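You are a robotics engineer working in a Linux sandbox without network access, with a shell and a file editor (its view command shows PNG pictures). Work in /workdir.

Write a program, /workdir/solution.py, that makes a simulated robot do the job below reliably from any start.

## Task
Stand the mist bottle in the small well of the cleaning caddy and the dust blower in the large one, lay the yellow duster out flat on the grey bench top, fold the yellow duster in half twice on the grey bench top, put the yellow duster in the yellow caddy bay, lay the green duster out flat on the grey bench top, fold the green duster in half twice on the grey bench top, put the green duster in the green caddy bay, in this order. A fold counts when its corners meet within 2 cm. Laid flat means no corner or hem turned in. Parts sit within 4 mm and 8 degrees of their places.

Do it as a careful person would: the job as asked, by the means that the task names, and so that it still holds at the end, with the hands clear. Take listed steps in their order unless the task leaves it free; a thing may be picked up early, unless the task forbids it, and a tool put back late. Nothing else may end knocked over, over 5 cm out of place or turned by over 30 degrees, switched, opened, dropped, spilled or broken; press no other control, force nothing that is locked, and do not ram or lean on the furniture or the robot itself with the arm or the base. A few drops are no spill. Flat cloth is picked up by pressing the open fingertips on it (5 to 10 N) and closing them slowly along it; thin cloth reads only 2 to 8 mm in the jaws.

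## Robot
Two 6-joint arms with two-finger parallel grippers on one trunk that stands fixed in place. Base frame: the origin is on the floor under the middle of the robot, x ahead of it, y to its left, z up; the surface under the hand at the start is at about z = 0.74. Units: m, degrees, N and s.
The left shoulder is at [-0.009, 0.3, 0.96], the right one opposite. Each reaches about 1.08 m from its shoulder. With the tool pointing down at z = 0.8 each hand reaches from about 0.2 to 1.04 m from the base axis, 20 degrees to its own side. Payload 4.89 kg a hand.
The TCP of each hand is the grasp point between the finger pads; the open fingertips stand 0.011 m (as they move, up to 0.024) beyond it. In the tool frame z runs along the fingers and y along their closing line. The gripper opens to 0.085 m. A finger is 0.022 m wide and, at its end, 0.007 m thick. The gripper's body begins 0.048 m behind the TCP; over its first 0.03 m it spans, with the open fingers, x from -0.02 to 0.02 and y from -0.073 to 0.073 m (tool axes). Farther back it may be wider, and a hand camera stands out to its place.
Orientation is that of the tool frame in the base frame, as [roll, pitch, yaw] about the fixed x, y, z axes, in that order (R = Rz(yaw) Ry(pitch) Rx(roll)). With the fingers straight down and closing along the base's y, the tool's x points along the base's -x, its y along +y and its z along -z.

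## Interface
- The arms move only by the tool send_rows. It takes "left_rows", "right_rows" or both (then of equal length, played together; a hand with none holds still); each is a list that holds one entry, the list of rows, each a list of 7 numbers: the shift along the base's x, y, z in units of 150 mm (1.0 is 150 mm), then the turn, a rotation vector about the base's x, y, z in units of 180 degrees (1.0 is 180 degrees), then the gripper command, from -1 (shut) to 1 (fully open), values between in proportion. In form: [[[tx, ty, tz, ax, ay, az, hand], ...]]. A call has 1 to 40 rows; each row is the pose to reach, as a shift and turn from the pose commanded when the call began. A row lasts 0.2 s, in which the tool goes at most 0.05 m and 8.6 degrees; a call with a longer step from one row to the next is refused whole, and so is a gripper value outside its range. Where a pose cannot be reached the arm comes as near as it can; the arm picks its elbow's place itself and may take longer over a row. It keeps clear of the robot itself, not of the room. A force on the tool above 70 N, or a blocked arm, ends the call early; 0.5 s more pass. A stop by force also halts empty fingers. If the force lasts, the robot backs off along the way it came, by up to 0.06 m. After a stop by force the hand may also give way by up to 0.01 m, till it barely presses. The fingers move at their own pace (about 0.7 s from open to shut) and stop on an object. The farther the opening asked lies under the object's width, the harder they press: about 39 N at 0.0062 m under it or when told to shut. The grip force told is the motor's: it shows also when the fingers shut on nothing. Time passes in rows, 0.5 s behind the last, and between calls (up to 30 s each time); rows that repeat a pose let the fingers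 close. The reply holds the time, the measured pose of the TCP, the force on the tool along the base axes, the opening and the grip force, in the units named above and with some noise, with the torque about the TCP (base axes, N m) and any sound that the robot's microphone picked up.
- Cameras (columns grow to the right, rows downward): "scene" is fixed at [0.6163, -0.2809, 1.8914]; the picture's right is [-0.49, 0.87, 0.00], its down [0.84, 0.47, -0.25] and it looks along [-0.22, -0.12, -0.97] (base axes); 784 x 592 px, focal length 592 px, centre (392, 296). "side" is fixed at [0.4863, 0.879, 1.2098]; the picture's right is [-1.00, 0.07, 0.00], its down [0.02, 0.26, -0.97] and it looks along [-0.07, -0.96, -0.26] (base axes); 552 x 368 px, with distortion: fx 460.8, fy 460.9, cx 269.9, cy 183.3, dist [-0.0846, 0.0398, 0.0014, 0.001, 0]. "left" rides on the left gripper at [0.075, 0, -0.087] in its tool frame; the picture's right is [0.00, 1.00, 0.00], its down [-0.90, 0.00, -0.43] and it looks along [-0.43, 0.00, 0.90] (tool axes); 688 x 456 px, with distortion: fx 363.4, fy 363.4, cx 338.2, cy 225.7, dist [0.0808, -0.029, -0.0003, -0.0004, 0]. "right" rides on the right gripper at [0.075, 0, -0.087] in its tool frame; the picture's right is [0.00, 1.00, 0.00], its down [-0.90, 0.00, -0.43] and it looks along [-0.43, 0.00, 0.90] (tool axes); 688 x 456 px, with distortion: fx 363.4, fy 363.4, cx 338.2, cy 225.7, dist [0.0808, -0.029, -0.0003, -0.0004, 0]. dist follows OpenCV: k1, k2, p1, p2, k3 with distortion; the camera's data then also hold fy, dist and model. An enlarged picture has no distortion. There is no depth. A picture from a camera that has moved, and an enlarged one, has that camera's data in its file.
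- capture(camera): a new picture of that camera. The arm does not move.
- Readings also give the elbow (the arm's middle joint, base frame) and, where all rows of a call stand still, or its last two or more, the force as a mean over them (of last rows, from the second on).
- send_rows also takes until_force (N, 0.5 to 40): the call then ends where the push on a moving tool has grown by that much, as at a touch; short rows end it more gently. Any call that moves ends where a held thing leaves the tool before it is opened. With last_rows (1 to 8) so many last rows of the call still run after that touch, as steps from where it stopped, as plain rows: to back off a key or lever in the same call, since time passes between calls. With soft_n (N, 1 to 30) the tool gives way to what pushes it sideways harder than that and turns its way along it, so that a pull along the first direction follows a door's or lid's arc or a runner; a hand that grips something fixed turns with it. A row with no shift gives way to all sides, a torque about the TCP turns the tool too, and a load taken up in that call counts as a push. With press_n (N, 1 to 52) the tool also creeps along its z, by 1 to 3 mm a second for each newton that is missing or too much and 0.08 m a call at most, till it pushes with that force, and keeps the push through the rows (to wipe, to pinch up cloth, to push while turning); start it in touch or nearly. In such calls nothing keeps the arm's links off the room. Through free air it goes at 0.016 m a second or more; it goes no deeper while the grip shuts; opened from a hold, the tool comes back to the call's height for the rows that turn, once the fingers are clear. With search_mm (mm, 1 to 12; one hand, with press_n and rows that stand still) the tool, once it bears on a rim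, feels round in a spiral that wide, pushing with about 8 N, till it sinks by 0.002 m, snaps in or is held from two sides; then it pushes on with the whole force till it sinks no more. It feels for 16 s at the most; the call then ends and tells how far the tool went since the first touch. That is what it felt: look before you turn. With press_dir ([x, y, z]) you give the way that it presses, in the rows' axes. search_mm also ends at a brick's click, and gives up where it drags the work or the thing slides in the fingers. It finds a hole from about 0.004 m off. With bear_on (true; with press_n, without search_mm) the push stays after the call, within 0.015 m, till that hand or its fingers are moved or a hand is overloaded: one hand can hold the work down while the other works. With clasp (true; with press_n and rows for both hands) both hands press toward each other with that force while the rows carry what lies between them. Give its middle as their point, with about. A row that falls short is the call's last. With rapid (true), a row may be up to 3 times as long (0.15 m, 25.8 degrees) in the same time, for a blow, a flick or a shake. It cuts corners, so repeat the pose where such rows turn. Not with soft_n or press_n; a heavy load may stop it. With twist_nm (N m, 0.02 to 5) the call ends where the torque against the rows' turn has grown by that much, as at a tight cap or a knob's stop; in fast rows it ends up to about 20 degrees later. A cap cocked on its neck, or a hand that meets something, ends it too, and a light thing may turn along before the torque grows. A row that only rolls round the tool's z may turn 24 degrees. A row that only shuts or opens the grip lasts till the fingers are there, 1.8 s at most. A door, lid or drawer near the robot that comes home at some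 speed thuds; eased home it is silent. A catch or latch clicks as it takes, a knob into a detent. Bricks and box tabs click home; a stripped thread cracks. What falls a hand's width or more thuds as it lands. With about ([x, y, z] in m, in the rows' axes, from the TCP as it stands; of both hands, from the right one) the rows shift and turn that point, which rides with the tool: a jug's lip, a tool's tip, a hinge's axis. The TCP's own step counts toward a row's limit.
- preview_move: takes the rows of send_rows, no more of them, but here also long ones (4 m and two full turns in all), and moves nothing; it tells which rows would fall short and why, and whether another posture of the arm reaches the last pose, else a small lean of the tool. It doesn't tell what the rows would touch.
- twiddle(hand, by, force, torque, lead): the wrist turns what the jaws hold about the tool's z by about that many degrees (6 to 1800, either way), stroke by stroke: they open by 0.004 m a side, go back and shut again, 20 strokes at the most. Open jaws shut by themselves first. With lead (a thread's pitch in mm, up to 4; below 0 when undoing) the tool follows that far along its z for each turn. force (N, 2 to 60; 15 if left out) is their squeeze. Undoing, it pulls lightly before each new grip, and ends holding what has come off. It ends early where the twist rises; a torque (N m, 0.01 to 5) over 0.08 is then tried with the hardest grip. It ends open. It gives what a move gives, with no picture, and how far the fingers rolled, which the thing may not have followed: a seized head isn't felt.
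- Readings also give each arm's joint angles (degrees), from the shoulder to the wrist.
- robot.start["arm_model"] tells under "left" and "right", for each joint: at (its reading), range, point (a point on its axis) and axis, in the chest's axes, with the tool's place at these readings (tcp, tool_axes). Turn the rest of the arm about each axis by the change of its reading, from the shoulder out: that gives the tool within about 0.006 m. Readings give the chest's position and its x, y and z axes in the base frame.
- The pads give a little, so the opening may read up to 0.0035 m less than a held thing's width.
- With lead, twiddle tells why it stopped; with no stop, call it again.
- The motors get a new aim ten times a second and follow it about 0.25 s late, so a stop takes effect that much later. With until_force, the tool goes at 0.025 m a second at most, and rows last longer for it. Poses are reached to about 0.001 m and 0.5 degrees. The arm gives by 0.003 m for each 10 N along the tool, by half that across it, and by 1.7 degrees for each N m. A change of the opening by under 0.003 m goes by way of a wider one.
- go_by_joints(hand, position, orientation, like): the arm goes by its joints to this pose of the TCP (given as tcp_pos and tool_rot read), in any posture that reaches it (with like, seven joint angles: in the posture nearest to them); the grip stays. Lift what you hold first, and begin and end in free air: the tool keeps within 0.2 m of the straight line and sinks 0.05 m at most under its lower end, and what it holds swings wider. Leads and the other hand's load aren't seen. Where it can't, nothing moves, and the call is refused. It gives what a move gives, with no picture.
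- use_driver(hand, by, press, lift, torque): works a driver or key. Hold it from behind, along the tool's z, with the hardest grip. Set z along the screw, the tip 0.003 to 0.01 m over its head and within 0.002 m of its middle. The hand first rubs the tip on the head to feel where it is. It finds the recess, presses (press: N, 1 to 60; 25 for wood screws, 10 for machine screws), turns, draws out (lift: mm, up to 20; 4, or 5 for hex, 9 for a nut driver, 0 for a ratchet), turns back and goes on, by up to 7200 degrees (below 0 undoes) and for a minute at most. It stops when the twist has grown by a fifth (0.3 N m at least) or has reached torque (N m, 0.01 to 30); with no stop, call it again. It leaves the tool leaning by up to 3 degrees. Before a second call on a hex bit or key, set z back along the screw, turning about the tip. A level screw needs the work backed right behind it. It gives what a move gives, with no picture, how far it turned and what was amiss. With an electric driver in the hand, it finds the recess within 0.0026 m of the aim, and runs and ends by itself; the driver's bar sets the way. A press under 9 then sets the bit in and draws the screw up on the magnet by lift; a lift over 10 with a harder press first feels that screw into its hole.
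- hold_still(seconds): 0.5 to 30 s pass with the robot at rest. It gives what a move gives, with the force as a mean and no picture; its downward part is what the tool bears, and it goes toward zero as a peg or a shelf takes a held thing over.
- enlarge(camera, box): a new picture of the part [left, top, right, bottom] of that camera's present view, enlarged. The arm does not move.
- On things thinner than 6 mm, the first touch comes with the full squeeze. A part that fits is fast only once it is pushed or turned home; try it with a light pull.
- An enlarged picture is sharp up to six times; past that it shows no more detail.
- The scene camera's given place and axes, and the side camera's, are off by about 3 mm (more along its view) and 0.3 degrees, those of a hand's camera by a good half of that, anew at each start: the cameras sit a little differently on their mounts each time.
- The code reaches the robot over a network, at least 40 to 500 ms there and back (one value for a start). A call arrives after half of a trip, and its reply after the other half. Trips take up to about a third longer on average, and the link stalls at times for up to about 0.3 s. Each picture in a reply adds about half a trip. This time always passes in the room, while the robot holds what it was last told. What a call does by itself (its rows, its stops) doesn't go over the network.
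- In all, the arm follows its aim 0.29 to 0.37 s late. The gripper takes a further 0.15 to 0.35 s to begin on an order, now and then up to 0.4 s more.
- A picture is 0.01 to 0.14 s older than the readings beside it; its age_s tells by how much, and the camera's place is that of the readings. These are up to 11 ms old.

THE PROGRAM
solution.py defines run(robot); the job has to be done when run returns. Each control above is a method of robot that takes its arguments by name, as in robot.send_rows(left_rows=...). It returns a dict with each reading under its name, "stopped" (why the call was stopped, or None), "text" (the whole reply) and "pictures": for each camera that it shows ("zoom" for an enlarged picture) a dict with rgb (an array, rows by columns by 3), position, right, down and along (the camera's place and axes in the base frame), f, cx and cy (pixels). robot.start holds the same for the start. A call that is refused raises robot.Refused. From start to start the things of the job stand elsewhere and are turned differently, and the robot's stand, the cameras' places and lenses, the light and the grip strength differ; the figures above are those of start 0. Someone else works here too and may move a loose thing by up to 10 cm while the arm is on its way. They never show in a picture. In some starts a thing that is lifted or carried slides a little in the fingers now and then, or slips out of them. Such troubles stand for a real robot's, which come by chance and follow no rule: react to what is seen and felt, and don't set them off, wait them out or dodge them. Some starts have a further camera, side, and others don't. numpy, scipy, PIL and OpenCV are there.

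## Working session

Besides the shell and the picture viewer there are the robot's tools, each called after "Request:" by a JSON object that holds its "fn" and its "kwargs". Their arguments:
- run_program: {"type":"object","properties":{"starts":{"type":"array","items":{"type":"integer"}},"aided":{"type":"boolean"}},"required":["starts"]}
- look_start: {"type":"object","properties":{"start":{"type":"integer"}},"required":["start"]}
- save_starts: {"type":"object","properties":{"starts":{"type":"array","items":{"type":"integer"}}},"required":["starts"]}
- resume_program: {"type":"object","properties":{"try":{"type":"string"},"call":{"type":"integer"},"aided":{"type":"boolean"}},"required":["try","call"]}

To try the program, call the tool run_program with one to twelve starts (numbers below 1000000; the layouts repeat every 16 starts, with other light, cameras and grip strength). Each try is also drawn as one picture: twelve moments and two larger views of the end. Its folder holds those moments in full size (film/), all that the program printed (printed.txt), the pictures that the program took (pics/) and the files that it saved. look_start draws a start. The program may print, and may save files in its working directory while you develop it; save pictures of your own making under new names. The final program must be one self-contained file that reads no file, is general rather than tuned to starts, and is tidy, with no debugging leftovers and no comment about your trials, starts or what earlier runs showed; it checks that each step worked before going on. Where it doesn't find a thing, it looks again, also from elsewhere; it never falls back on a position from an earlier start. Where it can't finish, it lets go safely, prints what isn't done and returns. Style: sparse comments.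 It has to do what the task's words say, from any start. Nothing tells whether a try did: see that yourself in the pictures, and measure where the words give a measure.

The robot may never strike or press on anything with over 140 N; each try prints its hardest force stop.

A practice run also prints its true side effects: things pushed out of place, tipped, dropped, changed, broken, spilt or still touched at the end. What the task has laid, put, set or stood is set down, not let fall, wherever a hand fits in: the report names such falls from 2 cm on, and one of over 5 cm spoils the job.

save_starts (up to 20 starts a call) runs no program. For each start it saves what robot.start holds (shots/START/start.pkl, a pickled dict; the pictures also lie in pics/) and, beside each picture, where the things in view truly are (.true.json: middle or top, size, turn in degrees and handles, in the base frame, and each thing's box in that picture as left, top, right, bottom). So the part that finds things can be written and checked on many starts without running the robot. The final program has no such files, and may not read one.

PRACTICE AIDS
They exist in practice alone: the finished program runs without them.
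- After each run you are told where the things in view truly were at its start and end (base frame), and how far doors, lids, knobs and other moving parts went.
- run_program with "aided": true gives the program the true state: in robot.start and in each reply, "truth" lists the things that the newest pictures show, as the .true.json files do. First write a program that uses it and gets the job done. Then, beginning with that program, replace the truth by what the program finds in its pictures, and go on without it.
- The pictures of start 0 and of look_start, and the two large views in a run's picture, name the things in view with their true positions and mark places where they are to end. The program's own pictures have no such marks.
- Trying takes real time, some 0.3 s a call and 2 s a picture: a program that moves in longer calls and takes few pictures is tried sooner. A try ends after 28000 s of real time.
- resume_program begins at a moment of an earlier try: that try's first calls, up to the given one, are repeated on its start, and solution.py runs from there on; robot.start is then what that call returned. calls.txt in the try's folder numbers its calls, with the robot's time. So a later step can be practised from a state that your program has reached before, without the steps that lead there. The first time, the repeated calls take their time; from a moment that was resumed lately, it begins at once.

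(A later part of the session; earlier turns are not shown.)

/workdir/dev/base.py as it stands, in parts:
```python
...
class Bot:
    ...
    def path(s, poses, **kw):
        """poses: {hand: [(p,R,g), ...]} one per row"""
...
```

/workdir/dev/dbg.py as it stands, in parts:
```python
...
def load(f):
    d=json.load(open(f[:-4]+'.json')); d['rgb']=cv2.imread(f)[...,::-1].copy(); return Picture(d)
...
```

```bash
cd /workdir && sed -n 1,420p dev/cloth.py
```

```text
from dbg import *  #D
import itertools  #D
from collections import namedtuple  #D
SIZE = 0.29
SKEW = 32
P = dict(opening=0.05, foot=0.016, two=False, tilt1=40, tilt2=0)  #D

Spot = namedtuple('Spot', 'middle inner cost shift slant', defaults=(0.0, 1, np.zeros(3)))
Stance = namedtuple('Stance', 'cost middle inner shift yaw lean R balls')


class Mishap(Exception):
    pass


def degrees(R):
    return float(np.degrees(np.arccos(np.clip((np.trace(R) - 1) / 2, -1, 1))))


def ramp(x, zero, one):
    return np.clip((x - zero) / (one - zero), 0, 1)


def quadrilateral(xy):
    """The four outermost points, anticlockwise from the far left."""
    hull = cv2.convexHull(xy[:, :2].astype(np.float32))[:, 0].astype(float)
    pick = [int(np.argmax(hull @ way(45 + 90 * k)[:2])) for k in range(4)]
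    for k in list(range(4)) * 3:
        d = hull[pick[(k + 1) % 4]] - hull[pick[k - 1]]
        pick[k] = int(np.argmax(hull @ vec(d[1], -d[0])))
    return np.c_[hull[pick], np.zeros(4)]


def squared(xy):
    """Where the lines along the four sides of an outline meet, anticlockwise from the far left."""
    quad, lines = quadrilateral(xy), []
    for a, b in zip(quad, np.roll(quad, -1, 0)):
        u = unit(b - a)
        s, off = (xy - a) @ u / max(norm(b - a), 1e-6), (xy - a) @ cross(UP, u)
        side = xy[(np.abs(s - 0.5) < 0.38) & (np.abs(off) < 0.035), :2].astype(np.float32)
        if len(side) < 10:
            return quad
        dx, dy, x, y = cv2.fitLine(side, cv2.DIST_L1, 0, 1e-5, 1e-3).ravel()
        lines.append(cross(vec(x, y, 1), vec(x + dx, y + dy, 1)))
    meet = np.array([cross(lines[k - 1], lines[k]) for k in range(4)])
    meet = meet * XY / np.where(np.abs(meet[:, 2:]) > 1e-6, meet[:, 2:], 1e-6)
    return np.where(np.linalg.norm(meet - quad, axis=1, keepdims=True) < 0.05, meet, quad)


class Duster(Outline):
    def __init__(self, relief):
        super().__init__(relief)
        self.share = cv2.contourArea(self.xy[:, :2].astype(np.float32)) / SIZE ** 2
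        self.middle = (self.xy.min(0) + self.xy.max(0)) / 2
        inner = cv2.erode(relief.mask.astype(np.uint8), disc(5)) > 0
        self.top = float(np.percentile(relief.height[inner], 99.5)) if inner.any() else 0.0
        self.corners = {int(i): self.corner(i) for i in self.peaks(35)}
        self.quad = squared(self.xy)
        self.sides = np.linalg.norm(np.roll(self.quad, -1, 0) - self.quad, axis=1)
        self.tips = np.array([self.xy[np.argmin(np.linalg.norm(self.xy - p, axis=1))] for p in self.quad])
        self.blunt = np.linalg.norm(self.tips - self.quad, axis=1)
        quad = self.quad[:, :2].astype(np.float32)
        self.wavy = max(abs(cv2.pointPolygonTest(quad, tuple(map(float, p[:2])), True)) for p in self.xy)
        spokes = [turn(UP, -90 * k) @ (p - self.quad.mean(0)) for k, p in enumerate(self.quad)]
        self.square = self.quad.mean(0) + [turn(UP, 90 * k) @ unit(sum(spokes)) * SIZE / 2 ** 0.5 for k in range(4)]

    def slack(self, i, j):
        """How much nearer two corners lie than those of a flat duster."""
        return norm(self.square[i] - self.square[j]) - norm(self.tips[i] - self.tips[j])

    def flat(self, leeway):
        return (self.share > 0.955 - 0.025 * leeway and self.sides.min() > SIZE - 0.011 - 0.01 * leeway and self.top < 0.018
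                and self.blunt.max() < 0.008 + 0.02 * leeway ** 2 and self.wavy < 0.009 + 0.01 * leeway ** 2)

    def hems(self, i):
        runs = [self.xy[self.part(i + 3 * s, 14, s)] for s in (1, -1)]
        return runs, [unit(p[-4:].mean(0) - p[:4].mean(0)) for p in runs]

    def corner(self, i):
        """How much a point of the rim looks like a corner of the cloth: square, thin, with straight hems."""
        runs, ways = self.hems(i)
        angle = np.degrees(np.arccos(np.clip(ways[0] @ ways[1], -1, 1)))
        wobble = max(np.abs((p - p.mean(0)) @ cross(UP, w)).max() for p, w in zip(runs, ways))
        thin = sorted(np.percentile(self.thick[self.part(i, 22, s)], 20) for s in (1, -1))
        return float(ramp(abs(angle - 86), 48, 12) * (0.7 + 0.3 * ramp(wobble, 0.005, 0.002))
                     * (0.2 + 0.45 * ramp(thin[0], 0.012, 0.006) + 0.35 * ramp(thin[1], 0.016, 0.006)))

    def apart(self, i, j):
        return min((i - j) % self.n, (j - i) % self.n) * self.STEP

    def holds(self):
        """Points of the rim worth taking hold of: its corners, and where a hem runs out of sight."""
        found = dict(self.corners)
        thin = ndimage.minimum_filter1d(self.thick < 0.007, 21, mode='wrap')
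        for i in np.flatnonzero(thin & ~(np.roll(thin, 1) & np.roll(thin, -1))):
            if all(self.apart(i, j) > 0.05 for j in found):
                found[int(i)] = 0.0
        return found

    def pairs(self, widest):
        """(promise, i, j) for holding up the rim from point i to point j; best are two neighbouring corners."""
        holds, found = self.holds(), []
        for i, j in itertools.permutations(holds, 2):
            part, d = self.part(i, (j - i) % self.n), norm(self.xy[i] - self.xy[j])
            if not 0.09 < d < widest or len(part) > self.n / 2:
                continue
            between = max([q for k, q in holds.items() if k in part[15:-15]], default=0)
            hem = np.mean(ramp(self.thick[part], 0.011, 0.006)) * ramp(d / len(part) / self.STEP, 0.75, 0.93)
            wide = (min(d, SIZE) - 4 * max(0, d - SIZE - 0.008)) / SIZE
            beyond = max(0, cv2.contourArea(self.xy[part, :2].astype(np.float32), True)) / SIZE ** 2
            sure = 0.7 * holds[i] * holds[j] + 0.2 * (holds[i] + holds[j]) - 0.4 * between - 1.5 * beyond
            found.append((sure + wide * (0.7 + 0.6 * hem), i, j))
        return sorted(found, reverse=True)

    def spots(self, i, opening):
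        """Ways to pinch the rim at point i."""
        _, ways = self.hems(i)
        d = unit(cross(UP, ways[0] - ways[1]))
        sharp = float(ramp(ways[0] @ ways[1], -0.9, -0.3))
        found = []
        for angle, deeper in itertools.product((0, -40, 40), (0, 0.018, 0.036) if self.share < 0.7 else (0,)):
            u = turn(UP, angle) @ d
            middle = self.xy[i] + d * (P['foot'] - 0.007 * (1 - sharp) + deeper) + u * opening / 2
            under = np.array([[middle + u * s + cross(UP, u) * t for s in np.linspace(-0.55, 0.65, 30) * opening]
                              for t in (-0.006, 0.006)])
            off = 1 - self.relief.covers(under).mean()
            hem = ramp(self.relief.seen(self.relief.lines, self.relief.behind(under)).max(1).min(), 0.025, 0.05)
            found.append(Spot(middle, u, abs(angle) / 100 + 2 * off + 20 * max(0, self.relief.at(under).max() - 0.007)
                              + 20 * deeper + 1.2 * hem * (1 - self.corners.get(i, 0))))
        return sorted(found, key=lambda spot: spot.cost)[:4]

    def run(self, a, b):
        """Points from a to b and the length of cloth up to each."""
        line = np.linspace(a, b, 100)
        line[:, 2] = ndimage.gaussian_filter1d(self.relief.at(line), 1.5)
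        return line * XY, np.r_[0, np.cumsum(np.linalg.norm(np.diff(line, axis=0), axis=1))]

    def facing(self, d):
        """The side whose outside looks most nearly along d."""
        return int(np.argmax([cross(unit(self.quad[(k + 1) % 4] - self.quad[k]), UP) @ d for k in range(4)]))

    def halfway(self, k, inset):
        """The middle of side k by length of cloth, this far inside the rim."""
        a, b = self.quad[k % 4], self.quad[(k + 1) % 4]
        along = unit(b - a)
        inward = cross(UP, along)
        line, s = self.run(a + along * 0.004 + inward * 0.02, b - along * 0.004 + inward * 0.02)
        p = line[np.searchsorted(s, s[-1] / 2)] - inward * 0.02
        rim = self.xy[np.abs((self.xy - p) @ along) < 0.012]
        rim = rim[np.linalg.norm(rim - p, axis=1) < 0.05]
        return p + inward * (inset + (np.median((rim - p) @ inward) if len(rim) else 0))


class Hands:
    """Moves that keep clear of the room, and the pinches that work cloth."""

    def __init__(self, arms, room):
        self.a, self.room = arms, room

    def clearance(self, ways, start=None):
        start = start or {h: self.a.pose(h) for h in SIDE}
        poses = self.a.rows({h: ways.get(h, []) for h in SIDE}, 0.25, start)
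        least = 1.0
        for row in zip(*(poses[h] for h in SIDE)):
            balls = [body(h, p, R, (g + 1) * 0.0425) for h, (p, R, g) in zip(SIDE, row)]
            gaps = gap(*balls) - 0.008, self.room.gap(np.vstack(balls)), *(0.82 - stretch(h, p, R)[0] for h, (p, R, _) in zip(SIDE, row))
            if min(gaps) < least: self.why = gaps, row[0][0], row[1][0]  #D
            least = min(least, *gaps)
        return least

    def route(self, goals):
        """The clearance and the waypoints of a way to each hand's goals: up first, then round the other arm."""
        best = None
        for aside, height in ((0, 0.84), (0.1, 0.86), (0, 0.95), (0.2, 0.95)):
            ways = {}
            for h, points in goals.items():
                (p, R, _), (q, S, g) = self.a.pose(h), points[0]
                p, step = at(p, max(p[2], height)), vec(0, aside * SIDE[h], 0)
                q = at(q, max(q[2], height)) + step
                ways[h] = [(p, reaching(h, p, R, 0.812)) if p[2] > self.a.pos(h)[2] + 0.005 else (),
                           (p + step, reaching(h, p + step, R, 0.812)) if aside and p[2] < 0.99 else (),
                           (q, reaching(h, q, S, 0.812), g), *(points if norm(q - points[0][0]) > 0.001 else [(), *points[1:]])]
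            clear = self.clearance(ways)
            if not best or clear > best[0] + 0.002:
                best = clear, ways
            if clear > 0:
                break
        return best

    def travel(self, goals, **options):
        clear, ways = self.route(goals)
        if clear < 0: self.clearance(ways); log('TIGHT', self.why)  #D
        stopped = self.a.move(ways, **options)
        short = max(norm(self.a.pos(h) - points[-1][0]) for h, points in goals.items())
        if stopped or short > 0.012:
            raise Mishap(stopped or 'out of reach')

    def stances(self, hand, spots, opening, z=FELT):
        """The ways for a hand to stand on any of these spots with both fingertips, cheapest first."""
        found = []
        for p, d, cost, shift, slant in spots:
            for yaw, lean in itertools.product((heading(d) - 90, heading(d) + 90), range(-32, 33, 8)):
                R = down(yaw, lean)
                t, end = touching(p, R, opening, z), touching(p + d * shift * opening / 2, R, 0, z)
                (span, roll), (last, _) = stretch(hand, t + UP * 0.03, R), stretch(hand, end, R)
                if max(span, last) > 0.808 or not -150 < roll < 160 or R[:, 2] @ slant < slant @ slant:
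                    continue
                balls = np.vstack([body(hand, t, R, opening), body(hand, end, R)[:14]])
                if self.room.gap(balls) > 0.002:
                    found.append(Stance(cost + abs(lean) / 60 + abs(wrap(yaw)) / 200, p, d, shift, yaw, lean, R, balls))
        return sorted(found, key=lambda s: s.cost)

    def plans(self, spots, opening, z=FELT):
        """(cost, stance of each hand) for one or two lists of spots, cheapest first."""
        found = []
        for hands in itertools.permutations(SIDE, len(spots)):
            for both in itertools.product(*[self.stances(h, s, opening, z) for h, s in zip(hands, spots)]):
                found.append((sum(s.cost for s in both), dict(zip(hands, both))))
        return (p for p in sorted(found, key=lambda p: p[0]) if len(spots) == 1 or gap(*[s.balls for s in p[1].values()]) > 0.012)

    def rest(self, hand):
        return [(vec(0.62, 0.34 * SIDE[hand], 1.0), down(), 1.0)]

    def above(self, plan, opening, z=FELT):
        goals = {h: self.rest(h) for h in SIDE}
        for h, s in plan.items():
            t = touching(s.middle, s.R, opening, z)
            goals[h] = [(t + UP * 0.04, reaching(h, t + UP * 0.04, s.R, 0.812), jaw(opening)), (t + UP * 0.005, s.R)]
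        return goals

    def press(self, hands, force, **options):
        for _ in range(3):
            self.a.play({h: [self.a.pose(h)] * 3 for h in hands}, press_n=force, **options)
            if min(self.a.force(h)[2] for h in hands) > 0.4 * force:
                break

    def pinch(self, plan, opening, z=FELT, force=6):
        """Pinch up a pleat; with shift the inner finger stays where it is."""
        a = self.a
        self.travel(self.above(plan, opening, z))
        self.press(plan, force)
        for h in plan: log('pressed', state(a, h))  #D
        a.play({h: [(a.pos(h) + s.inner * s.shift * opening / 2 * f, a.rot(h), jaw(opening * (1 - f)))
                    for f in np.linspace(0, 1, 2 + int(opening / 0.006))[1:]] for h, s in plan.items()}, press_n=force)
        weak = [h for h in plan if a.now[h + '_finger_force'] < 22]
        if weak:
            a.play({h: [(a.pos(h), a.rot(h), g) for g in (jaw(max(0.0032, a.width(h) + 0.0005)), SHUT)] for h in weak})
        for h in plan: log('pinched', state(a, h))  #D
        self.check(plan)

    def unpinch(self, inner, opening, more=0.0):
        """Press the pleat's foot on the bench and draw it out flat with the outer finger."""
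        a = self.a
        self.press(inner, 4)
        for h in inner: log('landed', state(a, h))  #D
        a.play({h: [(a.pos(h) - d * (opening / 2 + more) * f - a.rot(h)[:, 2] * (tip(opening * f) - tip(0)), a.rot(h), jaw(opening * f))
                    for f in np.linspace(0, 1, 8)[1:]] for h, d in inner.items()}, press_n=4)
        for h in inner: log('unpinched', state(a, h))  #D

    def holding(self, hand):
        return self.a.grip[hand] == SHUT and self.a.width(hand) > 0.00025

    def check(self, hands, stopped=None):
        if stopped or not all(map(self.holding, hands)):
            raise Mishap(stopped or 'the cloth is not in the fingers')

    def carry(self, *steps, **options):
        self.check(steps[0], self.a.move({h: [s[h] for s in steps] for h in steps[0]}, **options))

    def tips(self, hand):
        return self.a.pos(hand) + self.a.rot(hand)[:, 2] * tip(0)

    @staticmethod
    def held(hand, q, R):
        """A pose like R that puts the shut fingertips at q."""
        for _ in range(2):
            R = reaching(hand, q - R[:, 2] * tip(0), R, 0.808)
        return q - R[:, 2] * tip(0), R, SHUT

    def level(self, hand, q, yaw, lean):
        """A pose with both shut fingertips level on q, leaning as nearly as asked as the arm can."""
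        for other in sorted(range(-36, 37, 4), key=lambda x: abs(x - lean)):
            R = down(yaw, other)
            if stretch(hand, touching(q, R, 0, q[2]), R)[0] < 0.803:
                return touching(q, R, 0, q[2]), R, SHUT
        return self.held(hand, q, down(yaw))


class Laundry(Hands):
    """The work on the dusters, done on the clear strip of bench between the caddy and the wall."""

    def __init__(self, arms, room, near, wall, mid):
        super().__init__(arms, room)
        self.near, self.wall, self.mid = near, wall, mid
        self.chance = np.random.default_rng(start_no())
        self.n = 0  #D

    def rest(self, hand):
        return [(vec(0.62, self.mid + 0.44 * SIDE[hand], 1.0), down(), 1.0)]

    def survey(self, colour, low, high, tallest=0.07):
        """The relief of a duster within a rectangle of the bench."""
        a, y = self.a, (low[1] + high[1]) / 2
        hand = 'right' if y < 0.03 else 'left'
        for x in max(0.3, low[0] + 0.12) - np.arange(0, 0.15, 0.01):
            spots = [vec(x, y + s * 0.055 * SIDE[hand], 1.135) for s in (-1, 1)]
            R = reaching(hand, spots[0], down())
            if x < 0.27 or a.expect(hand, (spots[1], R)).project(vec(low[0], y, TOP))[1] > -5:
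                break
        grid = Grid(low, high, 0.0008)
        corners = [vec(x, y + s * (high[1] - y), TOP) for x in (low[0], high[0]) for s in (-0.9, 0.9)]
        self.travel({hand: [(spots[1], R, 1.0)], OTHER[hand]: self.rest(OTHER[hand])}, hold=2)
        first = a.zoom(hand, corners)
        a.move({hand: [(spots[0], R)]}, hold=2)
        second = a.zoom(hand, corners)
        relief = Relief(first, second, grid, colour, tallest)
        self.n += 1; self.name = f'L{self.n:02d}'; self.last = relief  #D
        pickle.dump((first.data, second.data, grid, colour), open(self.name + '.pkl', 'wb')); save(self.name + '.png', draw(relief))  #D
        if relief.mask.sum() * grid.res ** 2 < 0.003:
            raise Mishap('the duster is out of sight')
        v = Duster(relief)
        log('look', self.name, hand, 'area', v.share, 'sides', v.sides, 'top', v.top, 'wavy', v.wavy, 'blunt', v.blunt, 'corners', sorted(v.corners.values())[::-1][:5])  #D
        return v

    def look(self, colour):
        return self.survey(colour, (self.near - 0.03, self.mid - 0.29), (self.wall + 0.02, self.mid + 0.29))

    def mark(self, v, text, plan=None):  #D
        marks = [('l', v.xy[k], v.xy[k] - v.inward[k] * 0.004, (0, 255, 0)) for k in range(0, v.n, 3) if v.thick[k] < 0.007]  #D
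        marks += [('t', v.xy[i], f'{q:.1f}') for i, q in v.corners.items() if q > 0.1]  #D
        marks += [('l', s.middle - s.inner * 0.02, s.middle + s.inner * 0.02, (255, 0, 255) if h == 'left' else (0, 255, 255)) for h, s in (plan or {}).items()]  #D
        save(self.name + '.png', draw(v.relief, marks + [('T', v.relief.grid.high - vec(0.035, 0.02), text)]))  #D

    def fetch(self, colour, place, opening=0.045):
        """Take a duster by an outlying part, away from the other one, and trail it on the strip."""
        v = self.survey(colour, place[:2] - 0.17, place[:2] + 0.17, 0.09)
        grid = v.relief.grid
        other = coloured(v.relief.rgb, 'green' if colour == 'yellow' else 'yellow').astype(np.uint8)
        apart = (ndimage.distance_transform_edt(cv2.morphologyEx(other, cv2.MORPH_OPEN, disc(4)) == 0) * grid.res
                 if other.sum() > 500 else np.ones(grid.shape))
        spots = []
        for i, depth in itertools.product(range(0, v.n, 8), (0.03, 0.05)):
            u = v.inward[i]
            p = v.xy[i] + u * depth
            off = 1 - v.relief.covers(p + np.outer(np.linspace(-0.6, 0.6, 9), u * opening)).mean()
            crowded = max(0, 0.08 - v.relief.seen(apart, v.relief.behind(p[None]))[0])
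            spots.append(Spot(p, u, 3 * off + 25 * crowded - 8 * norm(p - v.middle) + 0.2 * self.chance.random(), 0))
        hand = 'left' if place[1] > self.mid else 'right'
        for stance in self.stances(hand, sorted(spots, key=lambda s: s.cost)[:40], opening, TOP + 0.012):
            plan, z = {hand: stance}, TOP + max(0.012, v.relief.at(stance.middle[None])[0] - 0.02)
            if self.route(self.above(plan, opening, z))[0] > 0:
                self.mark(v, 'fetch', plan)  #D
                self.pinch(plan, opening, z, 7)
                self.carry({hand: self.held(hand, at(stance.middle, TOP + 0.47), stance.R)}, speed=0.15, hold=2)
                log('lifted', state(self.a, hand))  #D
                return self.trail(hand, opening, -SIDE[hand], 0.47)
        raise Mishap('no hold within reach')

    def trail(self, hand, opening, s, height=0.32):
        """Hang what one hand holds and draw it out along the strip, toward the left or (s < 0) the right."""
        a = self.a
        R, here = a.rot(hand), self.tips(hand)
        x = self.near + 0.16
        top = vec(x, self.mid - 0.27 * s, TOP + max(0.37, height - 0.04))
        half = SIDE[hand] * (stretch(hand, a.pos(hand), R)[1] - stretch(hand, a.pos(hand), down())[1]) / 2
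        apex = here + (top - here) * vec(1, 1, 0) * min(0.4, 0.1 / norm((top - here)[:2]))
        log('trail', hand, s)  #D
        self.carry(*[{hand: self.held(hand, q, S)} for q, S in (
            (at(here, max(here[2], TOP + 0.07)), R), (at(apex, TOP + height), down(half)), (top, down()),
            (vec(x, self.mid + 0.07 * s, TOP + 0.05), down()), (vec(x, self.mid + 0.18 * s, FELT + 0.004), down()))])
        if abs(a.rot(hand)[2, 1]) < 0.04:
            self.unpinch({hand: vec(0, -s, 0)}, opening)
        else:
            a.move({hand: [(None, None, jaw(opening))]})

    def abreast(self, plan, centre, d, spin, rest=0):
        """Poses that hold the pinches d apart across the bench, once turned by spin less rest."""
        return {h: self.held(h, centre + way(90 - rest) * SIDE[h] * d / 2, turn(UP, spin - rest) @ s.R) for h, s in plan.items()}

    def lifting(self, plan, opening):
        """The turn, the distance between the pinches and the steps that hang the cloth between both hands."""
        left, right = (at(plan[h].middle + plan[h].inner * opening / 2, FELT) for h in SIDE)
        spin, d, centre = wrap(90 - heading(left - right)), norm(left - right), (left + right) / 2
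        top = vec(self.near + 0.1, self.mid, TOP + 0.33)
        steps = [self.abreast(plan, centre + UP * 0.04, d, spin, spin)]
        steps += [self.abreast(plan, centre + (top - centre) * vec(f, f, min(1, 1.5 * f)), d, spin, spin * (1 - f))
                  for f in (0.25, 0.5, 0.75, 1)]
        return spin, top, steps

    def choose(self, v, opening, widest):
        """The best two-handed hold that the arms can take and lift: (plan, whether it is laid away from the robot)."""
        best = None
        options = [(promise + 0.12 * self.chance.random(), i, j) for promise, i, j in v.pairs(widest)]
        for promise, i, j in sorted(options, reverse=True)[:6]:
            if best and promise < best[0]:
                break
            out, tried = cross(unit(v.xy[j] - v.xy[i]), UP), 0
            for cost, plan in self.plans([v.spots(i, opening), v.spots(j, opening)], opening):
                spin = wrap(90 - heading(plan['left'].middle - plan['right'].middle))
                if abs(spin) > 115 or not all(-150 < 20 + SIDE[h] * (wrap(s.yaw) + spin) < 160 for h, s in plan.items()):
                    continue
                away = (turn(UP, spin) @ out)[0] > 0
                worth = promise - 0.15 * cost - abs(spin) / 1500
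                tried += 1
                if tried > 12:
                    break
                if best and worth < best[0]:
                    continue
                steps = self.lifting(plan, opening)[2]
                if (self.clearance({h: [s[h] for s in steps] for h in SIDE}, steps[0]) > 0
                        and self.route(self.above(plan, opening))[0] > 0):
                    best = worth, plan, away
            log('option', promise, v.xy[i][:2], v.xy[j][:2], tried, best and best[0])  #D
        return best and best[1:]

    def spread(self, plan, away, opening):
        """Hang what both hands hold, draw it taut, swing it out and lay it down with the held side leading."""
        a = self.a
        spin, top, steps = self.lifting(plan, opening)
        self.carry(*steps, speed=0.2)
```

```bash
cd /workdir && sed -n 421,900p dev/cloth.py
```

```text
        if (a.force('right') - a.force('left'))[1] < 4:
            a.move({h: [pose] for h, pose in self.abreast(plan, top, 0.38, spin).items()}, speed=0.025, until_force=2.5)
        d, pull = norm(self.tips('left') - self.tips('right')), (a.force('right') - a.force('left'))[1] / 2
        log('taut', d, 'pull', pull, 'spin', spin, 'away', away, a.width('left'), a.width('right'))  #D
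        self.check(SIDE)
        d -= 0.003 + max(pull, 0) * 0.001
        inner = {h: turn(UP, spin) @ s.inner for h, s in plan.items()}
        foot = 0.022 + opening * max(abs(u[0]) for u in inner.values())
        if away:
            ahead, start, back, end = 1, self.near + 0.23, self.near - 0.01, self.wall - 0.025 - foot
        else:
            ahead, start, back, end = -1, self.near + 0.05, self.wall - 0.06, self.near + foot
        while self.room.gap(np.vstack([body(h, p, R) for h, (p, R, _) in self.abreast(plan, vec(back, self.mid, TOP + 0.28), d, spin).items()])) < 0.01 and back > self.near:
            back -= 0.005
        steps = [self.abreast(plan, vec(x, self.mid, TOP + z), d, spin)
                 for x, z in ((start, 0.31), (back, 0.285), (end - 0.03 * ahead, 0.04), (end + 0.008 * ahead, 0.03), (end, 0.012))]
        level = {h: self.level(h, vec(end, self.mid + SIDE[h] * (d / 2 - 0.006), FELT + 0.003), s.yaw + spin, s.lean) for h, s in plan.items()}
        opened = {h: (p - inner[h] * (opening / 2 + 0.006), R, jaw(opening)) for h, (p, R, _) in level.items()}
        neat = (max(abs(R[2, 1]) for _, R, _ in level.values()) < 0.04
                and self.clearance({h: [level[h], opened[h]] for h in SIDE}, steps[-2]) > 0)
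        self.carry(steps[0], speed=0.15)
        self.carry(*steps[1:4], speed=0.55, rapid=True)
        self.carry(level if neat else steps[4], speed=0.08)
        log('laid', neat, state(a, 'left'), state(a, 'right'))  #D
        if neat:
            self.unpinch(inner, opening, 0.006)
        else:
            a.move({h: [(None, None, jaw(0.025))] for h in SIDE})
        return d

    def shake_out(self, v, widest, opening=0.05):
        """Spread the cloth from two holds no wider apart than given, or else trail it from one; tell the width."""
        choice = self.choose(v, opening, widest)
        if choice:
            self.mark(v, 'spread', choice[0])  #D
            self.pinch(choice[0], opening)
            return self.spread(*choice, opening)
        holds = v.holds()
        for i in sorted(holds, key=lambda i: -holds[i] - 3 * norm(v.xy[i] - v.middle) - 0.3 * self.chance.random()):
            for _, plan in itertools.islice(self.plans([v.spots(i, opening)], opening), 6):
                (hand, stance), = plan.items()
                if self.route(self.above(plan, opening))[0] > 0:
                    self.mark(v, 'trail', plan)  #D
                    self.pinch(plan, opening)
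                    self.trail(hand, opening, -np.sign(stance.R[:, 1] @ stance.inner))
                    return 0.0
        raise Mishap('no hold within reach')

    def stroke(self, v, places, slides, force):
        """Press shut fingertips on one or two places and slide them; tell whether the arms could."""
        a = self.a
        spots = [[Spot(p, way(heading(u) + x), 0.1 * (x != 0)) for x in (0, 45, -45, 90)] for p, u in zip(places, slides)]
        for _, plan in itertools.islice(self.plans(spots, 0.0), 20):
            above = self.above(plan, 0.0)
            slide = {h: slides[int(norm(s.middle - places[0]) > 1e-6)] for h, s in plan.items()}
            start = {h: (*above[h][-1][:2], SHUT) for h in SIDE}
            if self.clearance({h: [(start[h][0] + slide[h],)] for h in plan}, start) > 0 and self.route(above)[0] > 0:
                self.mark(v, 'stroke', plan)  #D
                self.travel(above)
                self.press(plan, force, press_dir=[0, 0, -1])
                a.move({h: [(a.pos(h) + slide[h],)] for h in plan}, speed=0.025, press_n=force, press_dir=[0, 0, -1])
                log('drawn' if len(plan) == 2 else 'rub', slides, *[state(a, h) for h in plan])  #D
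                return True
        log('cannot draw')  #D
        return False

    def draw_out(self, v, pair):
        """Slide two corners to where those of a flat duster would lie."""
        ends = np.array([v.tips[k] + unit(v.square.mean(0) - v.square[k]) * max(0.01, 0.018 - v.blunt[k]) for k in pair])
        apart = unit(ends[1] - ends[0])
        slides = v.square[pair,] - v.tips[pair,]
        slides += np.outer((-0.5, 0.5), apart) * (v.slack(*pair) + 0.006) - np.outer(slides @ apart, apart)
        x = (ends + slides)[:, 0]
        slides[:, 0] += max(0, self.near + 0.02 - x.min()) - max(0, x.max() - self.wall + 0.03)
        return self.stroke(v, ends, slides, 4 if v.blunt[pair,].max() < 0.008 else 10)

    def smooth(self, v, rub):
        """Roll out a corner that is turned under, or draw the corners apart."""
        k = int(np.argmax(v.blunt))
        if rub and v.blunt[k] > 0.008:
            inward = unit(v.square.mean(0) - v.square[k])
            return self.stroke(v, [v.tips[k] + inward * 0.01], [inward * 0.035], 15)
        for first in sorted(itertools.combinations(range(4), 2), key=lambda pair: -v.slack(*pair))[:3]:
            if self.draw_out(v, first):
                rest = tuple(k for k in range(4) if k not in first)
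                if v.slack(*rest) > 0.012:
                    self.draw_out(v, rest)
                return True
        return False

    def flatten(self, colour, tries=60):
        strokes, rounds, idle, best, width = 0, 0, 0, 0.0, 0.0
        for _ in range(tries):
            try:
                v = self.look(colour)
                if v.flat(np.clip(rounds / 12 - 0.2, 0, 1)):
                    return v
                if v.share > 0.8 and v.sides.min() > SIZE - 0.075:
                    if strokes < (2 if v.wavy > 0.022 else 5):
                        strokes, rounds = strokes + 1, rounds + 1
                        if self.smooth(v, strokes in (2, 4)):
                            continue
                    k = np.argmax(v.blunt)
                    v.corners.update({i: 1.5 for i in v.corners if v.blunt[k] > 0.008 and norm(v.xy[i] - v.tips[k]) < 0.03})
                diagonal = width > 0.25 and v.share < 0.6
                idle = 0 if v.share > best + 0.05 else idle + (not diagonal or idle == 0)
                strokes, best = 0, max(best, v.share)
                stuck = idle > (1 if v.share < 0.6 else 3) and v.share < 0.8
                widest = 0.8 * np.ptp(v.xy[:, 1]) if diagonal else 0.315 if v.share > 0.38 else 1.0
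                width = self.shake_out(v, 0 if stuck else widest)
                if not width:
                    best, idle = 0.0, 0
            except Mishap as e:
                log('MISHAP', e, state(self.a, 'left'), state(self.a, 'right'))  #D
                self.let_go()
                if 'sight' in str(e): break  #D
            if time.time() - T0 > P.get('limit', 1e9): break  #D

    def let_go(self):
        """Set down on the strip whatever cloth the hands still hold."""
        a = self.a
        raised = [h for h in SIDE if self.holding(h) and self.tips(h)[2] > TOP + 0.06]
        if len(raised) == 1:
            a.move(self.route({OTHER[raised[0]]: self.rest(OTHER[raised[0]])})[1])
            try:
                return self.trail(raised[0], 0.04, SIDE[raised[0]])
            except Mishap:
                pass
        a.move({h: [self.held(h, at(self.tips(h), min(self.tips(h)[2], TOP + 0.03)), a.rot(h)) if self.holding(h) else (),
                    (None, None, max(a.grip[h], jaw(0.03)))] for h in SIDE})

    def laying(self, plan, spin, spine, ahead, length, tilt, z=TOP, drag=0.0):
        """The steps that lift a pinched fold, turn it by spin, and lay it down with its spine leading."""
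        middle = sum(s.middle for s in plan.values()) / len(plan)
        hung = at(spine - ahead * (length + 0.02 + drag), z + length + 0.015)
        steps = [(at(middle, TOP + length + 0.015), 0, 0), ((at(middle, hung[2]) + hung) / 2, 0.5, 0), (hung, 1, 0),
                 (at(spine - ahead * (length + 0.01), z + length - 0.02 - drag / 4), 1, 0),
                 (at(spine - ahead * 0.025, z + 0.03), 1, 0.8), (at(spine, z + 0.012), 1, 1)]
        return [{h: self.held(h, p + turn(UP, spin * f) @ (s.middle - middle), turn(cross(UP, ahead), tilt * g) @ turn(UP, spin * f) @ s.R)
                 for h, s in plan.items()} for p, f, g in steps]

    def lay(self, steps, ahead, tilt):
        a = self.a
        self.carry(steps[0], speed=0.1)
        for h in steps[0]: log('hung', state(a, h))  #D
        P.get('peek', lambda: 0)()  #D
        self.carry(*steps[1:], speed=0.1)
        for h in steps[0]: log('laid', state(a, h))  #D
        lift = np.sin(np.radians(tilt))
        a.move({h: [(a.pos(h) + UP * 0.012 * lift, None, jaw(0.028))] for h in steps[0]}, speed=0.1)
        a.move({h: [(a.pos(h) - a.rot(h)[:, 2] * 0.04 + UP * 0.01,)] for h in steps[0]}, speed=0.1)

    def fold(self, v, spots, across, spine, ahead, tilt, drag, opening=0.04):
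        """Pinch both ends of a line over the cloth, and lay that line down as the spine, what lay across now underneath."""
        spin, options = wrap(heading(ahead) - heading(across)), []
        for (cost, plan), part in itertools.product(itertools.islice(self.plans([[s] for s in spots], opening), 30), (1, 0.6, 0.2)):
            steps = self.laying(plan, spin, spine, ahead, SIZE / 2 - opening / 2, tilt * part, drag=drag)
            bent = max(degrees(step[h][1] @ (turn(UP, spin * f) @ s.R).T) for step, f in zip(steps, (0, 0.5, 1, 1)) for h, s in plan.items())
            if all(-160 < stretch(h, *step[h][:2])[1] < 168 for step in steps for h in plan):
                options.append((cost + bent / 15 - part, plan, steps, tilt * part))
        for _, plan, steps, tilt in sorted(options, key=lambda option: option[0]):
            if self.clearance({h: [s[h] for s in steps] for h in plan}, steps[0]) > 0 and self.route(self.above(plan, opening))[0] > 0:
                self.mark(v, 'fold', plan); log('tilt', tilt, _, {h: (s.yaw, s.lean, s.shift) for h, s in plan.items()})  #D
                self.pinch(plan, opening, force=9)
                return self.lay(steps, ahead, tilt)
        raise Mishap('the fold is out of reach')

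    def first_fold(self, v, proud):
        k = v.facing(way(10))
        ends = [v.halfway(k + j, 0.014) for j in (1, 3)]
        across = unit(cross(ends[0] - ends[1], UP))
        spine = vec(self.near + 0.15, self.mid - 0.04, 0) + way(SKEW) * 0.068
        self.fold(v, [Spot(p - across * proud / 2, across, 0, 0) for p in ends], across, spine, way(SKEW), 14, 0.05)

    def second_fold(self, v):
        k = v.facing(way(SKEW))
        spine, edge = v.halfway(k, 0.0), v.halfway(k + 2, 0.0)
        u = unit(spine - edge)
        across = cross(u, UP)
        spots = [Spot(spine - u * 0.011, across, 0, 0), Spot(edge + u * 0.012, across, 0, 0, u * 0.33)]
        self.fold(v, spots, across, vec(self.near + 0.16, self.mid - 0.09, 0), way(SKEW - 90), P['tilt2'], 0.06)

    def stow(self, v, bay, opening=0.065):
        k = v.facing(way(SKEW - 90))
        inner = cross(UP, unit(v.quad[(k + 1) % 4] - v.quad[k]))
        stance = self.stances('right', [Spot(v.halfway(k, 0.02), inner)], opening, FELT + 0.006)[0]
        self.mark(v, 'stow', {'right': stance})  #D
        self.pinch({'right': stance}, opening, FELT + 0.006, force=9)
        plan, ahead = {'right': stance._replace(middle=self.tips('right') * XY)}, vec(0, -1, 0)
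        self.lay(self.laying(plan, wrap(90 - heading(inner)), bay + ahead * 0.045, ahead, 0.115, 0, TOP + 0.01, 0.0), ahead, 0)


def setup(robot):  #D
    import glob  #D
    T = {}  #D
    for f in glob.glob(f'/workdir/shots/{start_no() % 16}/pics/*.true.json'):  #D
        for t in json.load(open(f))['things']: T[t['name']] = t  #D
    for t in robot.start.get('truth', []): T[t['name']] = t  #D
    cx, cy, _ = T['grey bench top']['top']; tub = T['cloth tub']  #D
    room = Room(walls=[block((cx + 0.89, 0), (1, 3), 0, 3)], tub=frame(tub['centre'], tub['size'][:2], tub['yaw'], 0.79, 0.015),  #D
                basket=[block((cx - 0.138, cy + 0.559), (0.45, 0.29), 0, 0.815), block((cx - 0.138, cy + 0.559), (0.38, 0.22), 0, 0.845)],  #D
                caddy=[b for x in (-1, 1) for b in frame((cx - 0.16 + x * 0.0965, cy + 0.035), (0.195, 0.195), 0, 0.766, 0.004)])  #D
    for n in ('mist bottle', 'dust blower'):  #D
        if n in T and T[n]['centre'][2] > 0.78: room[n] = [block(T[n]['centre'], (0, 0), 0, 0.865, 0.03)]  #D
    w = Laundry(Arms(robot), room, cx + 0.035, cx + 0.39, min(0.0, cy + 0.23))  #D
    return w, T  #D
```

```bash
cd /workdir && cat solution.py && cat dev/dbg.py && cat dev/fake.py && cat /tmp/f2.py
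```

```text
import sys; sys.path.insert(0,'/workdir/dev')
from cloth import *
def shot(a,h,name,points=None):
    p=a.see(h) if points is None else a.zoom(h,points)
    pickle.dump((p.data,TRUTH[0]),open(name+'.pkl','wb')); save(name+'.png',p.rgb)
def aim(target,dist,yaw,pitch):
    R=down(yaw,pitch-25.5); along=R@unit(vec(-.43,0,.9))
    return target-along*dist-R@vec(.075,0,-.087),R,1.0
@guarded
def run(robot):
    w,T=setup(robot); a=w.a; P['limit']=2300; P['tilt2']=20; P['peek']=peeker(robot,a)
    cx,cy,_=T['grey bench top']['top']
    bays=[at(T[n]['top'],0) for n in ('yellow caddy bay','green caddy bay')]
    bays=[b for b in bays if all(np.abs(b[:2]-T[n]['centre'][:2]).max()>0.11 for n in ('mist bottle','dust blower') if n in T)]
    colour='yellow'; place=np.array(T[colour+' duster']['centre'])
    for k in range(1 if os.environ.get('FAKE') else 6):
        if time.time()-T0>P['limit']-400: return
        log('STEP',colour)
        for _ in range(3*(place is not None)):
            try: w.fetch(colour,place); break
            except Mishap as e: log('MISHAP',e); w.let_go()
        place=None
        v=w.flatten(colour)
        if not v: return
        try:
            e=(0.009,0.013)[(start_no()//2+k)%2]; log('FOLD',e)
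            w.first_fold(v,e); v=w.look(colour)
            w.second_fold(v); v=w.look(colour)
            c=at(v.middle,TOP)
            w.travel({'left':[aim(c,0.38,-45,56)],'right':w.rest('right')},hold=2)
            shot(a,'left',f'F{w.n:02d}',[c+vec(x,y,0)*0.085 for x in(-1,1) for y in(-1,1)])
            w.stow(v,bays[0]); log('STOW',bays[0]); v=w.survey(colour,bays[0][:2]-0.13,bays[0][:2]+0.13); place=bays[0]
        except Mishap as e: log('MISHAP',e); w.let_go()
import sys,os,re,time,json,pickle
sys.path.insert(0,'/workdir/dev')
from lib import *
import lib
_f=None; T0=time.time(); CALLS=[0]; NOW=[0.0]
def start_no():
    m=re.search(r'start(\d+)',os.getcwd()); return int(m.group(1)) if m else 0
def fmt(x):
    if isinstance(x,np.ndarray): return np.array2string(x,precision=3,suppress_small=True,separator=',').replace(' ','').replace('\n','')
    if isinstance(x,(float,np.floating)): return f'{x:.4g}'
    if isinstance(x,(list,tuple)): return '('+' '.join(map(fmt,x))+')'
    if isinstance(x,dict): return '{'+' '.join(f'{k}:{fmt(v)}' for k,v in x.items())+'}'
    return str(x)
def log(*a):
    global _f
    if _f is None: _f=open('log.txt','a')
    print(f'[{NOW[0]:.0f}|{time.time()-T0:.0f}|c{CALLS[0]}]',*map(fmt,a),file=_f,flush=True)
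KNOWN=('time_s','left_','right_','chest','left joints allow','right joints allow')
TRUTH=[None]
def note(self,r):
    CALLS[0]+=1
    if 'truth' in r: TRUTH[0]=r['truth']
    if 'left_tcp_pos' in r:
        self.now=r; NOW[0]=r['time_s']
        for l in r['text'].split('\n'):
            if not l.startswith(KNOWN) and 'as much as was asked' not in l and l.strip(): log('   note:',l[:200])
    return r
lib.Arms.note=note
def thing(name,truth=None):
    return next((t for t in (truth or TRUTH[0] or []) if t['name']==name),None)
def state(a,h):
    r=a.now; return f"{h} {r[h+'_tcp_pos']} {r[h+'_tool_rot']} F{r.get(h+'_mean force',r[h+'_force'])} w={r[h+'_grip_width']} ff={r[h+'_finger_force']}"
def save(name,rgb): cv2.imwrite(name,rgb[...,::-1])
def load(f):
    d=json.load(open(f[:-4]+'.json')); d['rgb']=cv2.imread(f)[...,::-1].copy(); return Picture(d)
def draw(r,marks=(),top=0.03,ticks=True):
    col=cv2.applyColorMap(np.clip(r.height/top*255,0,255).astype(np.uint8),cv2.COLORMAP_TURBO)[...,::-1].copy()
    col[~r.sure]=col[~r.sure]//2; col[~r.mask]=0
    im=r.rgb.copy(); g=r.grid
    if ticks:
        for x in np.arange(0,1.2,0.05):
            for y in np.arange(-1,1,0.05):
                u=g.cell(vec(x,y)).astype(int); cv2.circle(im,tuple(map(int,u)),1,(255,0,0),-1)
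                if abs(x)<1e-6: cv2.putText(im,f'{y:.2f}',(int(u[0])-14,12),0,0.35,(255,0,0))
                if abs(y)<1e-6: cv2.putText(im,f'{x:.2f}',(2,int(u[1])+4),0,0.35,(255,0,0))
    for m in marks:
        if m[0]=='o': cv2.circle(im,tuple(map(int,g.cell(m[1]))),5,m[2],1)
        if m[0]=='l': cv2.line(im,tuple(map(int,g.cell(m[1]))),tuple(map(int,g.cell(m[2]))),m[3],2)
        if m[0]=='t': cv2.putText(im,m[2],tuple(map(int,g.cell(m[1]))),0,0.7,(0,0,255),2)
        if m[0]=='T': cv2.putText(im,m[2],tuple(map(int,g.cell(m[1]))),0,0.9,(0,0,255),2)
    return np.hstack([im,col])

def guarded(f):
    def run(robot):
        try: f(robot)
        except Exception:
            import traceback
            log('CRASH',traceback.format_exc())
            if os.environ.get('FAKE'): raise
            print('crash, see log')
    return run

def peeker(robot,a):
    n=[0]
    def peek(points=None):
        cam='side' if 'side' in robot.start['pictures'] else 'scene'
        pic=Picture(robot.start['pictures'][cam]); c=at(a.pos('right')+vec(0,0.04,0),0.84) if points is None else points
        uv=pic.project(c); H,W=pic.rgb.shape[:2]; w=0.22*pic.f[0]/norm(c-pic.pos); h=w*H/W
        m=np.clip(uv,[w,h],[W-w,H-h]); box=[int(x) for x in (m[0]-w,m[1]-h,m[0]+w,m[1]+h)]
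        n[0]+=1; save(f'P{n[0]:02d}.png',a.note(robot.enlarge(camera=cam,box=box))['pictures']['zoom']['rgb'])
    return peek
"""Kinematic stand-in for smoke tests: python3 dev/fake.py layout"""
import sys,os,pickle,json,glob,runpy,copy
sys.path.insert(0,'/workdir/dev'); os.environ['FAKE']='1'
from lib import *
L=int(sys.argv[1]); d=f'/tmp/fake/000_start{L}'; os.system(f'rm -rf {d}; mkdir -p {d}'); os.chdir(d)
class Refused(Exception): pass
class Fake:
    Refused=Refused
    def __init__(s):
        s.start=pickle.load(open(f'/workdir/shots/{L%16}/start.pkl','rb')); T={}
        for f in glob.glob(f'/workdir/shots/{L%16}/pics/*.true.json'):
            for t in json.load(open(f))['things']: T[t['name']]=t
        s.start['truth']=list(T.values()); s.cx=T['grey bench top']['top'][0]; s.mid=min(0,T['grey bench top']['top'][1]+0.23)
        s.p={h:np.array(s.start[h+'_tcp_pos']) for h in SIDE}; s.R={h:Rot.from_euler('xyz',s.start[h+'_tool_rot'],degrees=True).as_matrix() for h in SIDE}
        s.start['pictures']={k:v for k,v in s.start['pictures'].items()}
        s.w={h:0.085 for h in SIDE}; s.t=0; s.k=0; s.rng=np.random.default_rng(L)
        s.tex=blur(s.rng.normal(size=(1500,1500)).astype(np.float32),1.2)*0.15+1; s.tex=np.maximum(s.tex,0.5)
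    def reply(s,**kw):
        r={'stopped':None,'text':'','time_s':s.t,'pictures':{}}
        for h in SIDE:
            r.update({h+'_tcp_pos':s.p[h].round(4).tolist(),h+'_tool_rot':Rot.from_matrix(s.R[h]).as_euler('xyz',degrees=True).round(1).tolist(),h+'_force':[0,0,0],h+'_moment':[0,0,0],h+'_grip_width':max(s.w[h],0.003),h+'_finger_force':40*(s.w[h]<0.003)})
        return {**r,**kw}
    def send_rows(s,left_rows=None,right_rows=None,**kw):
        json.dumps([left_rows,right_rows,kw]); n=set()
        for h,rows in (('left',left_rows),('right',right_rows)):
            if not rows: continue
            rows=np.array(rows[0]); n.add(len(rows)); assert 1<=len(rows)<=40 and np.abs(rows[:,6]).max()<=1
            full=np.vstack([np.zeros(7),rows]); k=3 if kw.get('rapid') else 1
            assert np.linalg.norm(np.diff(full[:,:3],axis=0),axis=1).max()*0.15<=0.0501*k,'step'
            rs=Rot.from_rotvec(full[:,3:6]*np.pi); assert np.degrees((rs[1:]*rs[:-1].inv()).magnitude()).max()<=8.61*k,'turn'
            if kw.get('until_force'): rows=rows[:max(1,len(rows)//6)]
            for r in rows:
                p=s.p[h]+r[:3]*0.15; R=Rot.from_rotvec(r[3:6]*np.pi).as_matrix()@s.R[h]; sp,ro=stretch(h,p,R)
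                if sp>0.82 or abs(ro)>175: print('  far',h,p.round(3),round(sp,3),round(ro)); break
            r=rows[-1]; s.p[h]=s.p[h]+r[:3]*0.15; s.R[h]=Rot.from_rotvec(r[3:6]*np.pi).as_matrix()@s.R[h]; s.w[h]=(r[6]+1)*0.0425
        assert len(n)==1; s.t+=0.7+0.2*n.pop()
        g=gap(*[body(h,s.p[h],s.R[h],s.w[h]) for h in SIDE])
        if g<0: print('  arms close',g,s.p)
        if kw.get('press_n'): s.k+=1
        return s.reply()
    def hold_still(s,seconds): s.t+=seconds; return s.reply()
    def pic(s,c,box=None):
        if c not in SIDE: return s.start['pictures'][c]
        R=s.R[c]; d=dict(position=s.p[c]+R@vec(.075,0,-.087),right=R@vec(0,1,0),down=R@unit(vec(-.9,0,-.43)),along=R@unit(vec(-.43,0,.9)),f=363.4,cx=338.2,cy=225.7,rgb=None)
        if box:
            k=688/(box[2]-box[0]); d.update(f=363.4*k,cx=(338.2-box[0])*k,cy=(225.7-box[1])*k)
        uv=np.stack(np.meshgrid(np.arange(688.),np.arange(456.)),-1); P=Picture(d).onto(uv,0.743)
        rng=np.random.default_rng(L*100+s.k); q=np.array([[-1,-1],[1,-1],[1,1],[-1,1]])*0.145
        q=q*(1-rng.random((4,1))*rng.choice([0.03,0.15,0.3,0.7]))+vec(s.cx+0.21,-0.02)
        log=open('log.txt').read() if os.path.exists('log.txt') else ''; log=log[log.rfind('STEP'):]; green=log.startswith('STEP green')
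        if log.count('tilt ')==1: q=np.array([[-.52,-1],[.52,-1],[.52,1],[-.52,1]])@turn(UP,-32)[:2,:2]*0.145+vec(s.cx+0.19,s.mid-0.04)
        if log.count('tilt ')==2: q=np.array([[-1,-1],[1,-1],[1,1],[-1,1]])@turn(UP,-32)[:2,:2]*0.075+vec(s.cx+0.165,s.mid-0.04)
        if 'trail' not in log: q=np.array([way(x)[:2] for x in range(0,360,30)])*0.08+next(t['centre'][:2] for t in s.start['truth'] if t['name']==('green' if green else 'yellow')+' duster')
        if 'STOW' in log: q=np.array([[-1,-1],[1,-1],[1,1],[-1,1]])*0.07+eval(log[log.index('STOW')+5:].split()[0])[:2]
        cell=lambda p:(np.asarray(p)[...,:2]+vec(0,1))*750
        m=np.zeros((1500,1500),np.uint8); cv2.fillPoly(m,[cell(q).astype(np.int32)],1)
        u=cell(P).astype(np.float32); T=cv2.remap(s.tex*m,u[...,0],u[...,1],1)[...,None]
        d['rgb']=np.clip(np.where(T>0.4,T*(vec(60,150,80) if green else vec(190,160,40)),150),0,255).astype(np.uint8); return d
    def capture(s,camera): return s.reply(pictures={camera:s.pic(camera)})
    def enlarge(s,camera,box): json.dumps(box); return s.reply(pictures={'zoom':s.pic(camera,box)})
f=Fake(); runpy.run_path('/workdir/solution.py')['run'](f); print('ok',L,round(f.t))
import sys,os; sys.path.insert(0,'/workdir/dev'); os.makedirs('/tmp/fake/000_start0',exist_ok=True); os.chdir('/tmp/fake/000_start0')
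from cloth import *
class R_: start=pickle.load(open('/workdir/shots/0/start.pkl','rb'))
w,T=setup(R_)
for rot in (0,20,40):
 for xs in (0.21,0.24):
  for sy in (-1,1):
    u=way(rot*1.0); c=vec(w.near+xs-0.075,0,0); edge,spine=c-u*0.075,c+u*0.075
    spots = [Spot(spine - u * 0.011, cross(UP, u), 0, 0), Spot(edge + u * 0.012, cross(UP, u), 0, 0, u * 0.33)]
    out=[]
    for cost,plan in itertools.islice(w.plans([[s] for s in spots],0.04),40):
        ahead=cross(UP,u)*sy
        for tilt in (20,10):
            steps=w.laying(plan,vec(w.near+0.125,0,0)+ahead*0.08,ahead,0.125,tilt,drag=0.05)
            cl=w.clearance({h:[s[h] for s in steps] for h in plan},steps[0])
            dev=max(np.degrees(Rot.from_matrix(step[h][1] @ s.R.T).magnitude()) for step in steps[:3] for h, s in plan.items())
            if cl>0: out.append((round(dev),round(cl,3),tilt,{h:(round(s.yaw),s.lean) for h,s in plan.items()})); break
    print(rot,xs,sy,len(out),sorted(out,key=lambda o:o[0])[:2])
```

```bash
cd /workdir && cat > /tmp/f3.py <<'EOF'
import sys,os; sys.path.insert(0,'/workdir/dev'); os.makedirs('/tmp/fake/000_start0',exist_ok=True); os.chdir('/tmp/fake/000_start0')
from cloth import *
import cloth, glob
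for L in range(16):
    T={}
    for f in glob.glob(f'/workdir/shots/{L}/pics/*.true.json'):
        for t in json.load(open(f))['things']: T[t['name']]=t
    print(L,np.round(T['grey bench top']['top'],3),[ (n[:4],np.round(T[n]['centre'],3).tolist()) for n in ('mist bottle','dust blower','cloth tub') if n in T])
EOF
python3 /tmp/f3.py
```

```text
0 [ 0.648 -0.227  0.74 ] [('mist', [0.444, -0.123, 0.8]), ('dust', [0.593, -0.365, 0.799]), ('clot', [0.644, -0.78, 0.765])]
1 [ 0.598 -0.177  0.74 ] [('mist', [0.609, 0.066, 0.796]), ('dust', [0.565, -0.307, 0.799]), ('clot', [0.446, -0.666, 0.765])]
2 [ 0.598 -0.177  0.74 ] [('mist', [0.577, -0.19, 0.8]), ('dust', [0.449, 0.076, 0.799]), ('clot', [0.58, -0.46, 0.765])]
3 [ 0.648 -0.277  0.74 ] [('mist', [0.415, 0.122, 0.758]), ('dust', [0.696, -0.403, 0.799]), ('clot', [0.599, -0.74, 0.765])]
4 [ 0.648 -0.227  0.74 ] [('mist', [0.456, -0.312, 0.796]), ('dust', [0.534, -0.043, 0.811]), ('clot', [0.622, -0.724, 0.765])]
5 [ 0.648 -0.227  0.74 ] [('mist', [0.558, -0.309, 0.796]), ('dust', [0.719, -0.031, 0.799]), ('clot', [0.626, -0.785, 0.765])]
6 [ 0.598 -0.077  0.74 ] [('mist', [0.475, -0.026, 0.8]), ('dust', [0.513, 0.097, 0.811]), ('clot', [0.547, -0.618, 0.765])]
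7 [ 0.648 -0.227  0.74 ] [('mist', [0.449, -0.263, 0.8]), ('dust', [0.639, -0.169, 0.803]), ('clot', [0.514, -0.698, 0.765])]
8 [ 0.598 -0.177  0.74 ] [('mist', [0.517, -0.134, 0.8]), ('dust', [0.668, -0.021, 0.799]), ('clot', [0.487, -0.536, 0.765])]
9 [ 0.648 -0.227  0.74 ] [('mist', [0.433, -0.238, 0.8]), ('dust', [0.545, -0.214, 0.803]), ('clot', [0.558, -0.586, 0.765])]
10 [ 0.598 -0.077  0.74 ] [('mist', [0.432, -0.196, 0.796]), ('dust', [0.66, 0.138, 0.799]), ('clot', [0.454, -0.537, 0.765])]
11 [ 0.598 -0.177  0.74 ] [('mist', [0.6, 0.062, 0.796]), ('dust', [0.528, 0.019, 0.811]), ('clot', [0.431, -0.658, 0.765])]
12 [ 0.598 -0.077  0.74 ] [('mist', [0.425, 0.108, 0.766]), ('dust', [0.509, 0.191, 0.799]), ('clot', [0.508, -0.383, 0.765])]
13 [ 0.648 -0.277  0.74 ] [('mist', [0.449, -0.049, 0.796]), ('dust', [0.649, -0.386, 0.799]), ('clot', [0.563, -0.604, 0.765])]
14 [ 0.648 -0.227  0.74 ] [('mist', [0.604, -0.214, 0.8]), ('dust', [0.656, -0.367, 0.799]), ('clot', [0.484, -0.685, 0.765])]
15 [ 0.648 -0.227  0.74 ] [('mist', [0.458, -0.159, 0.8]), ('dust', [0.64, 0.056, 0.76])]
```

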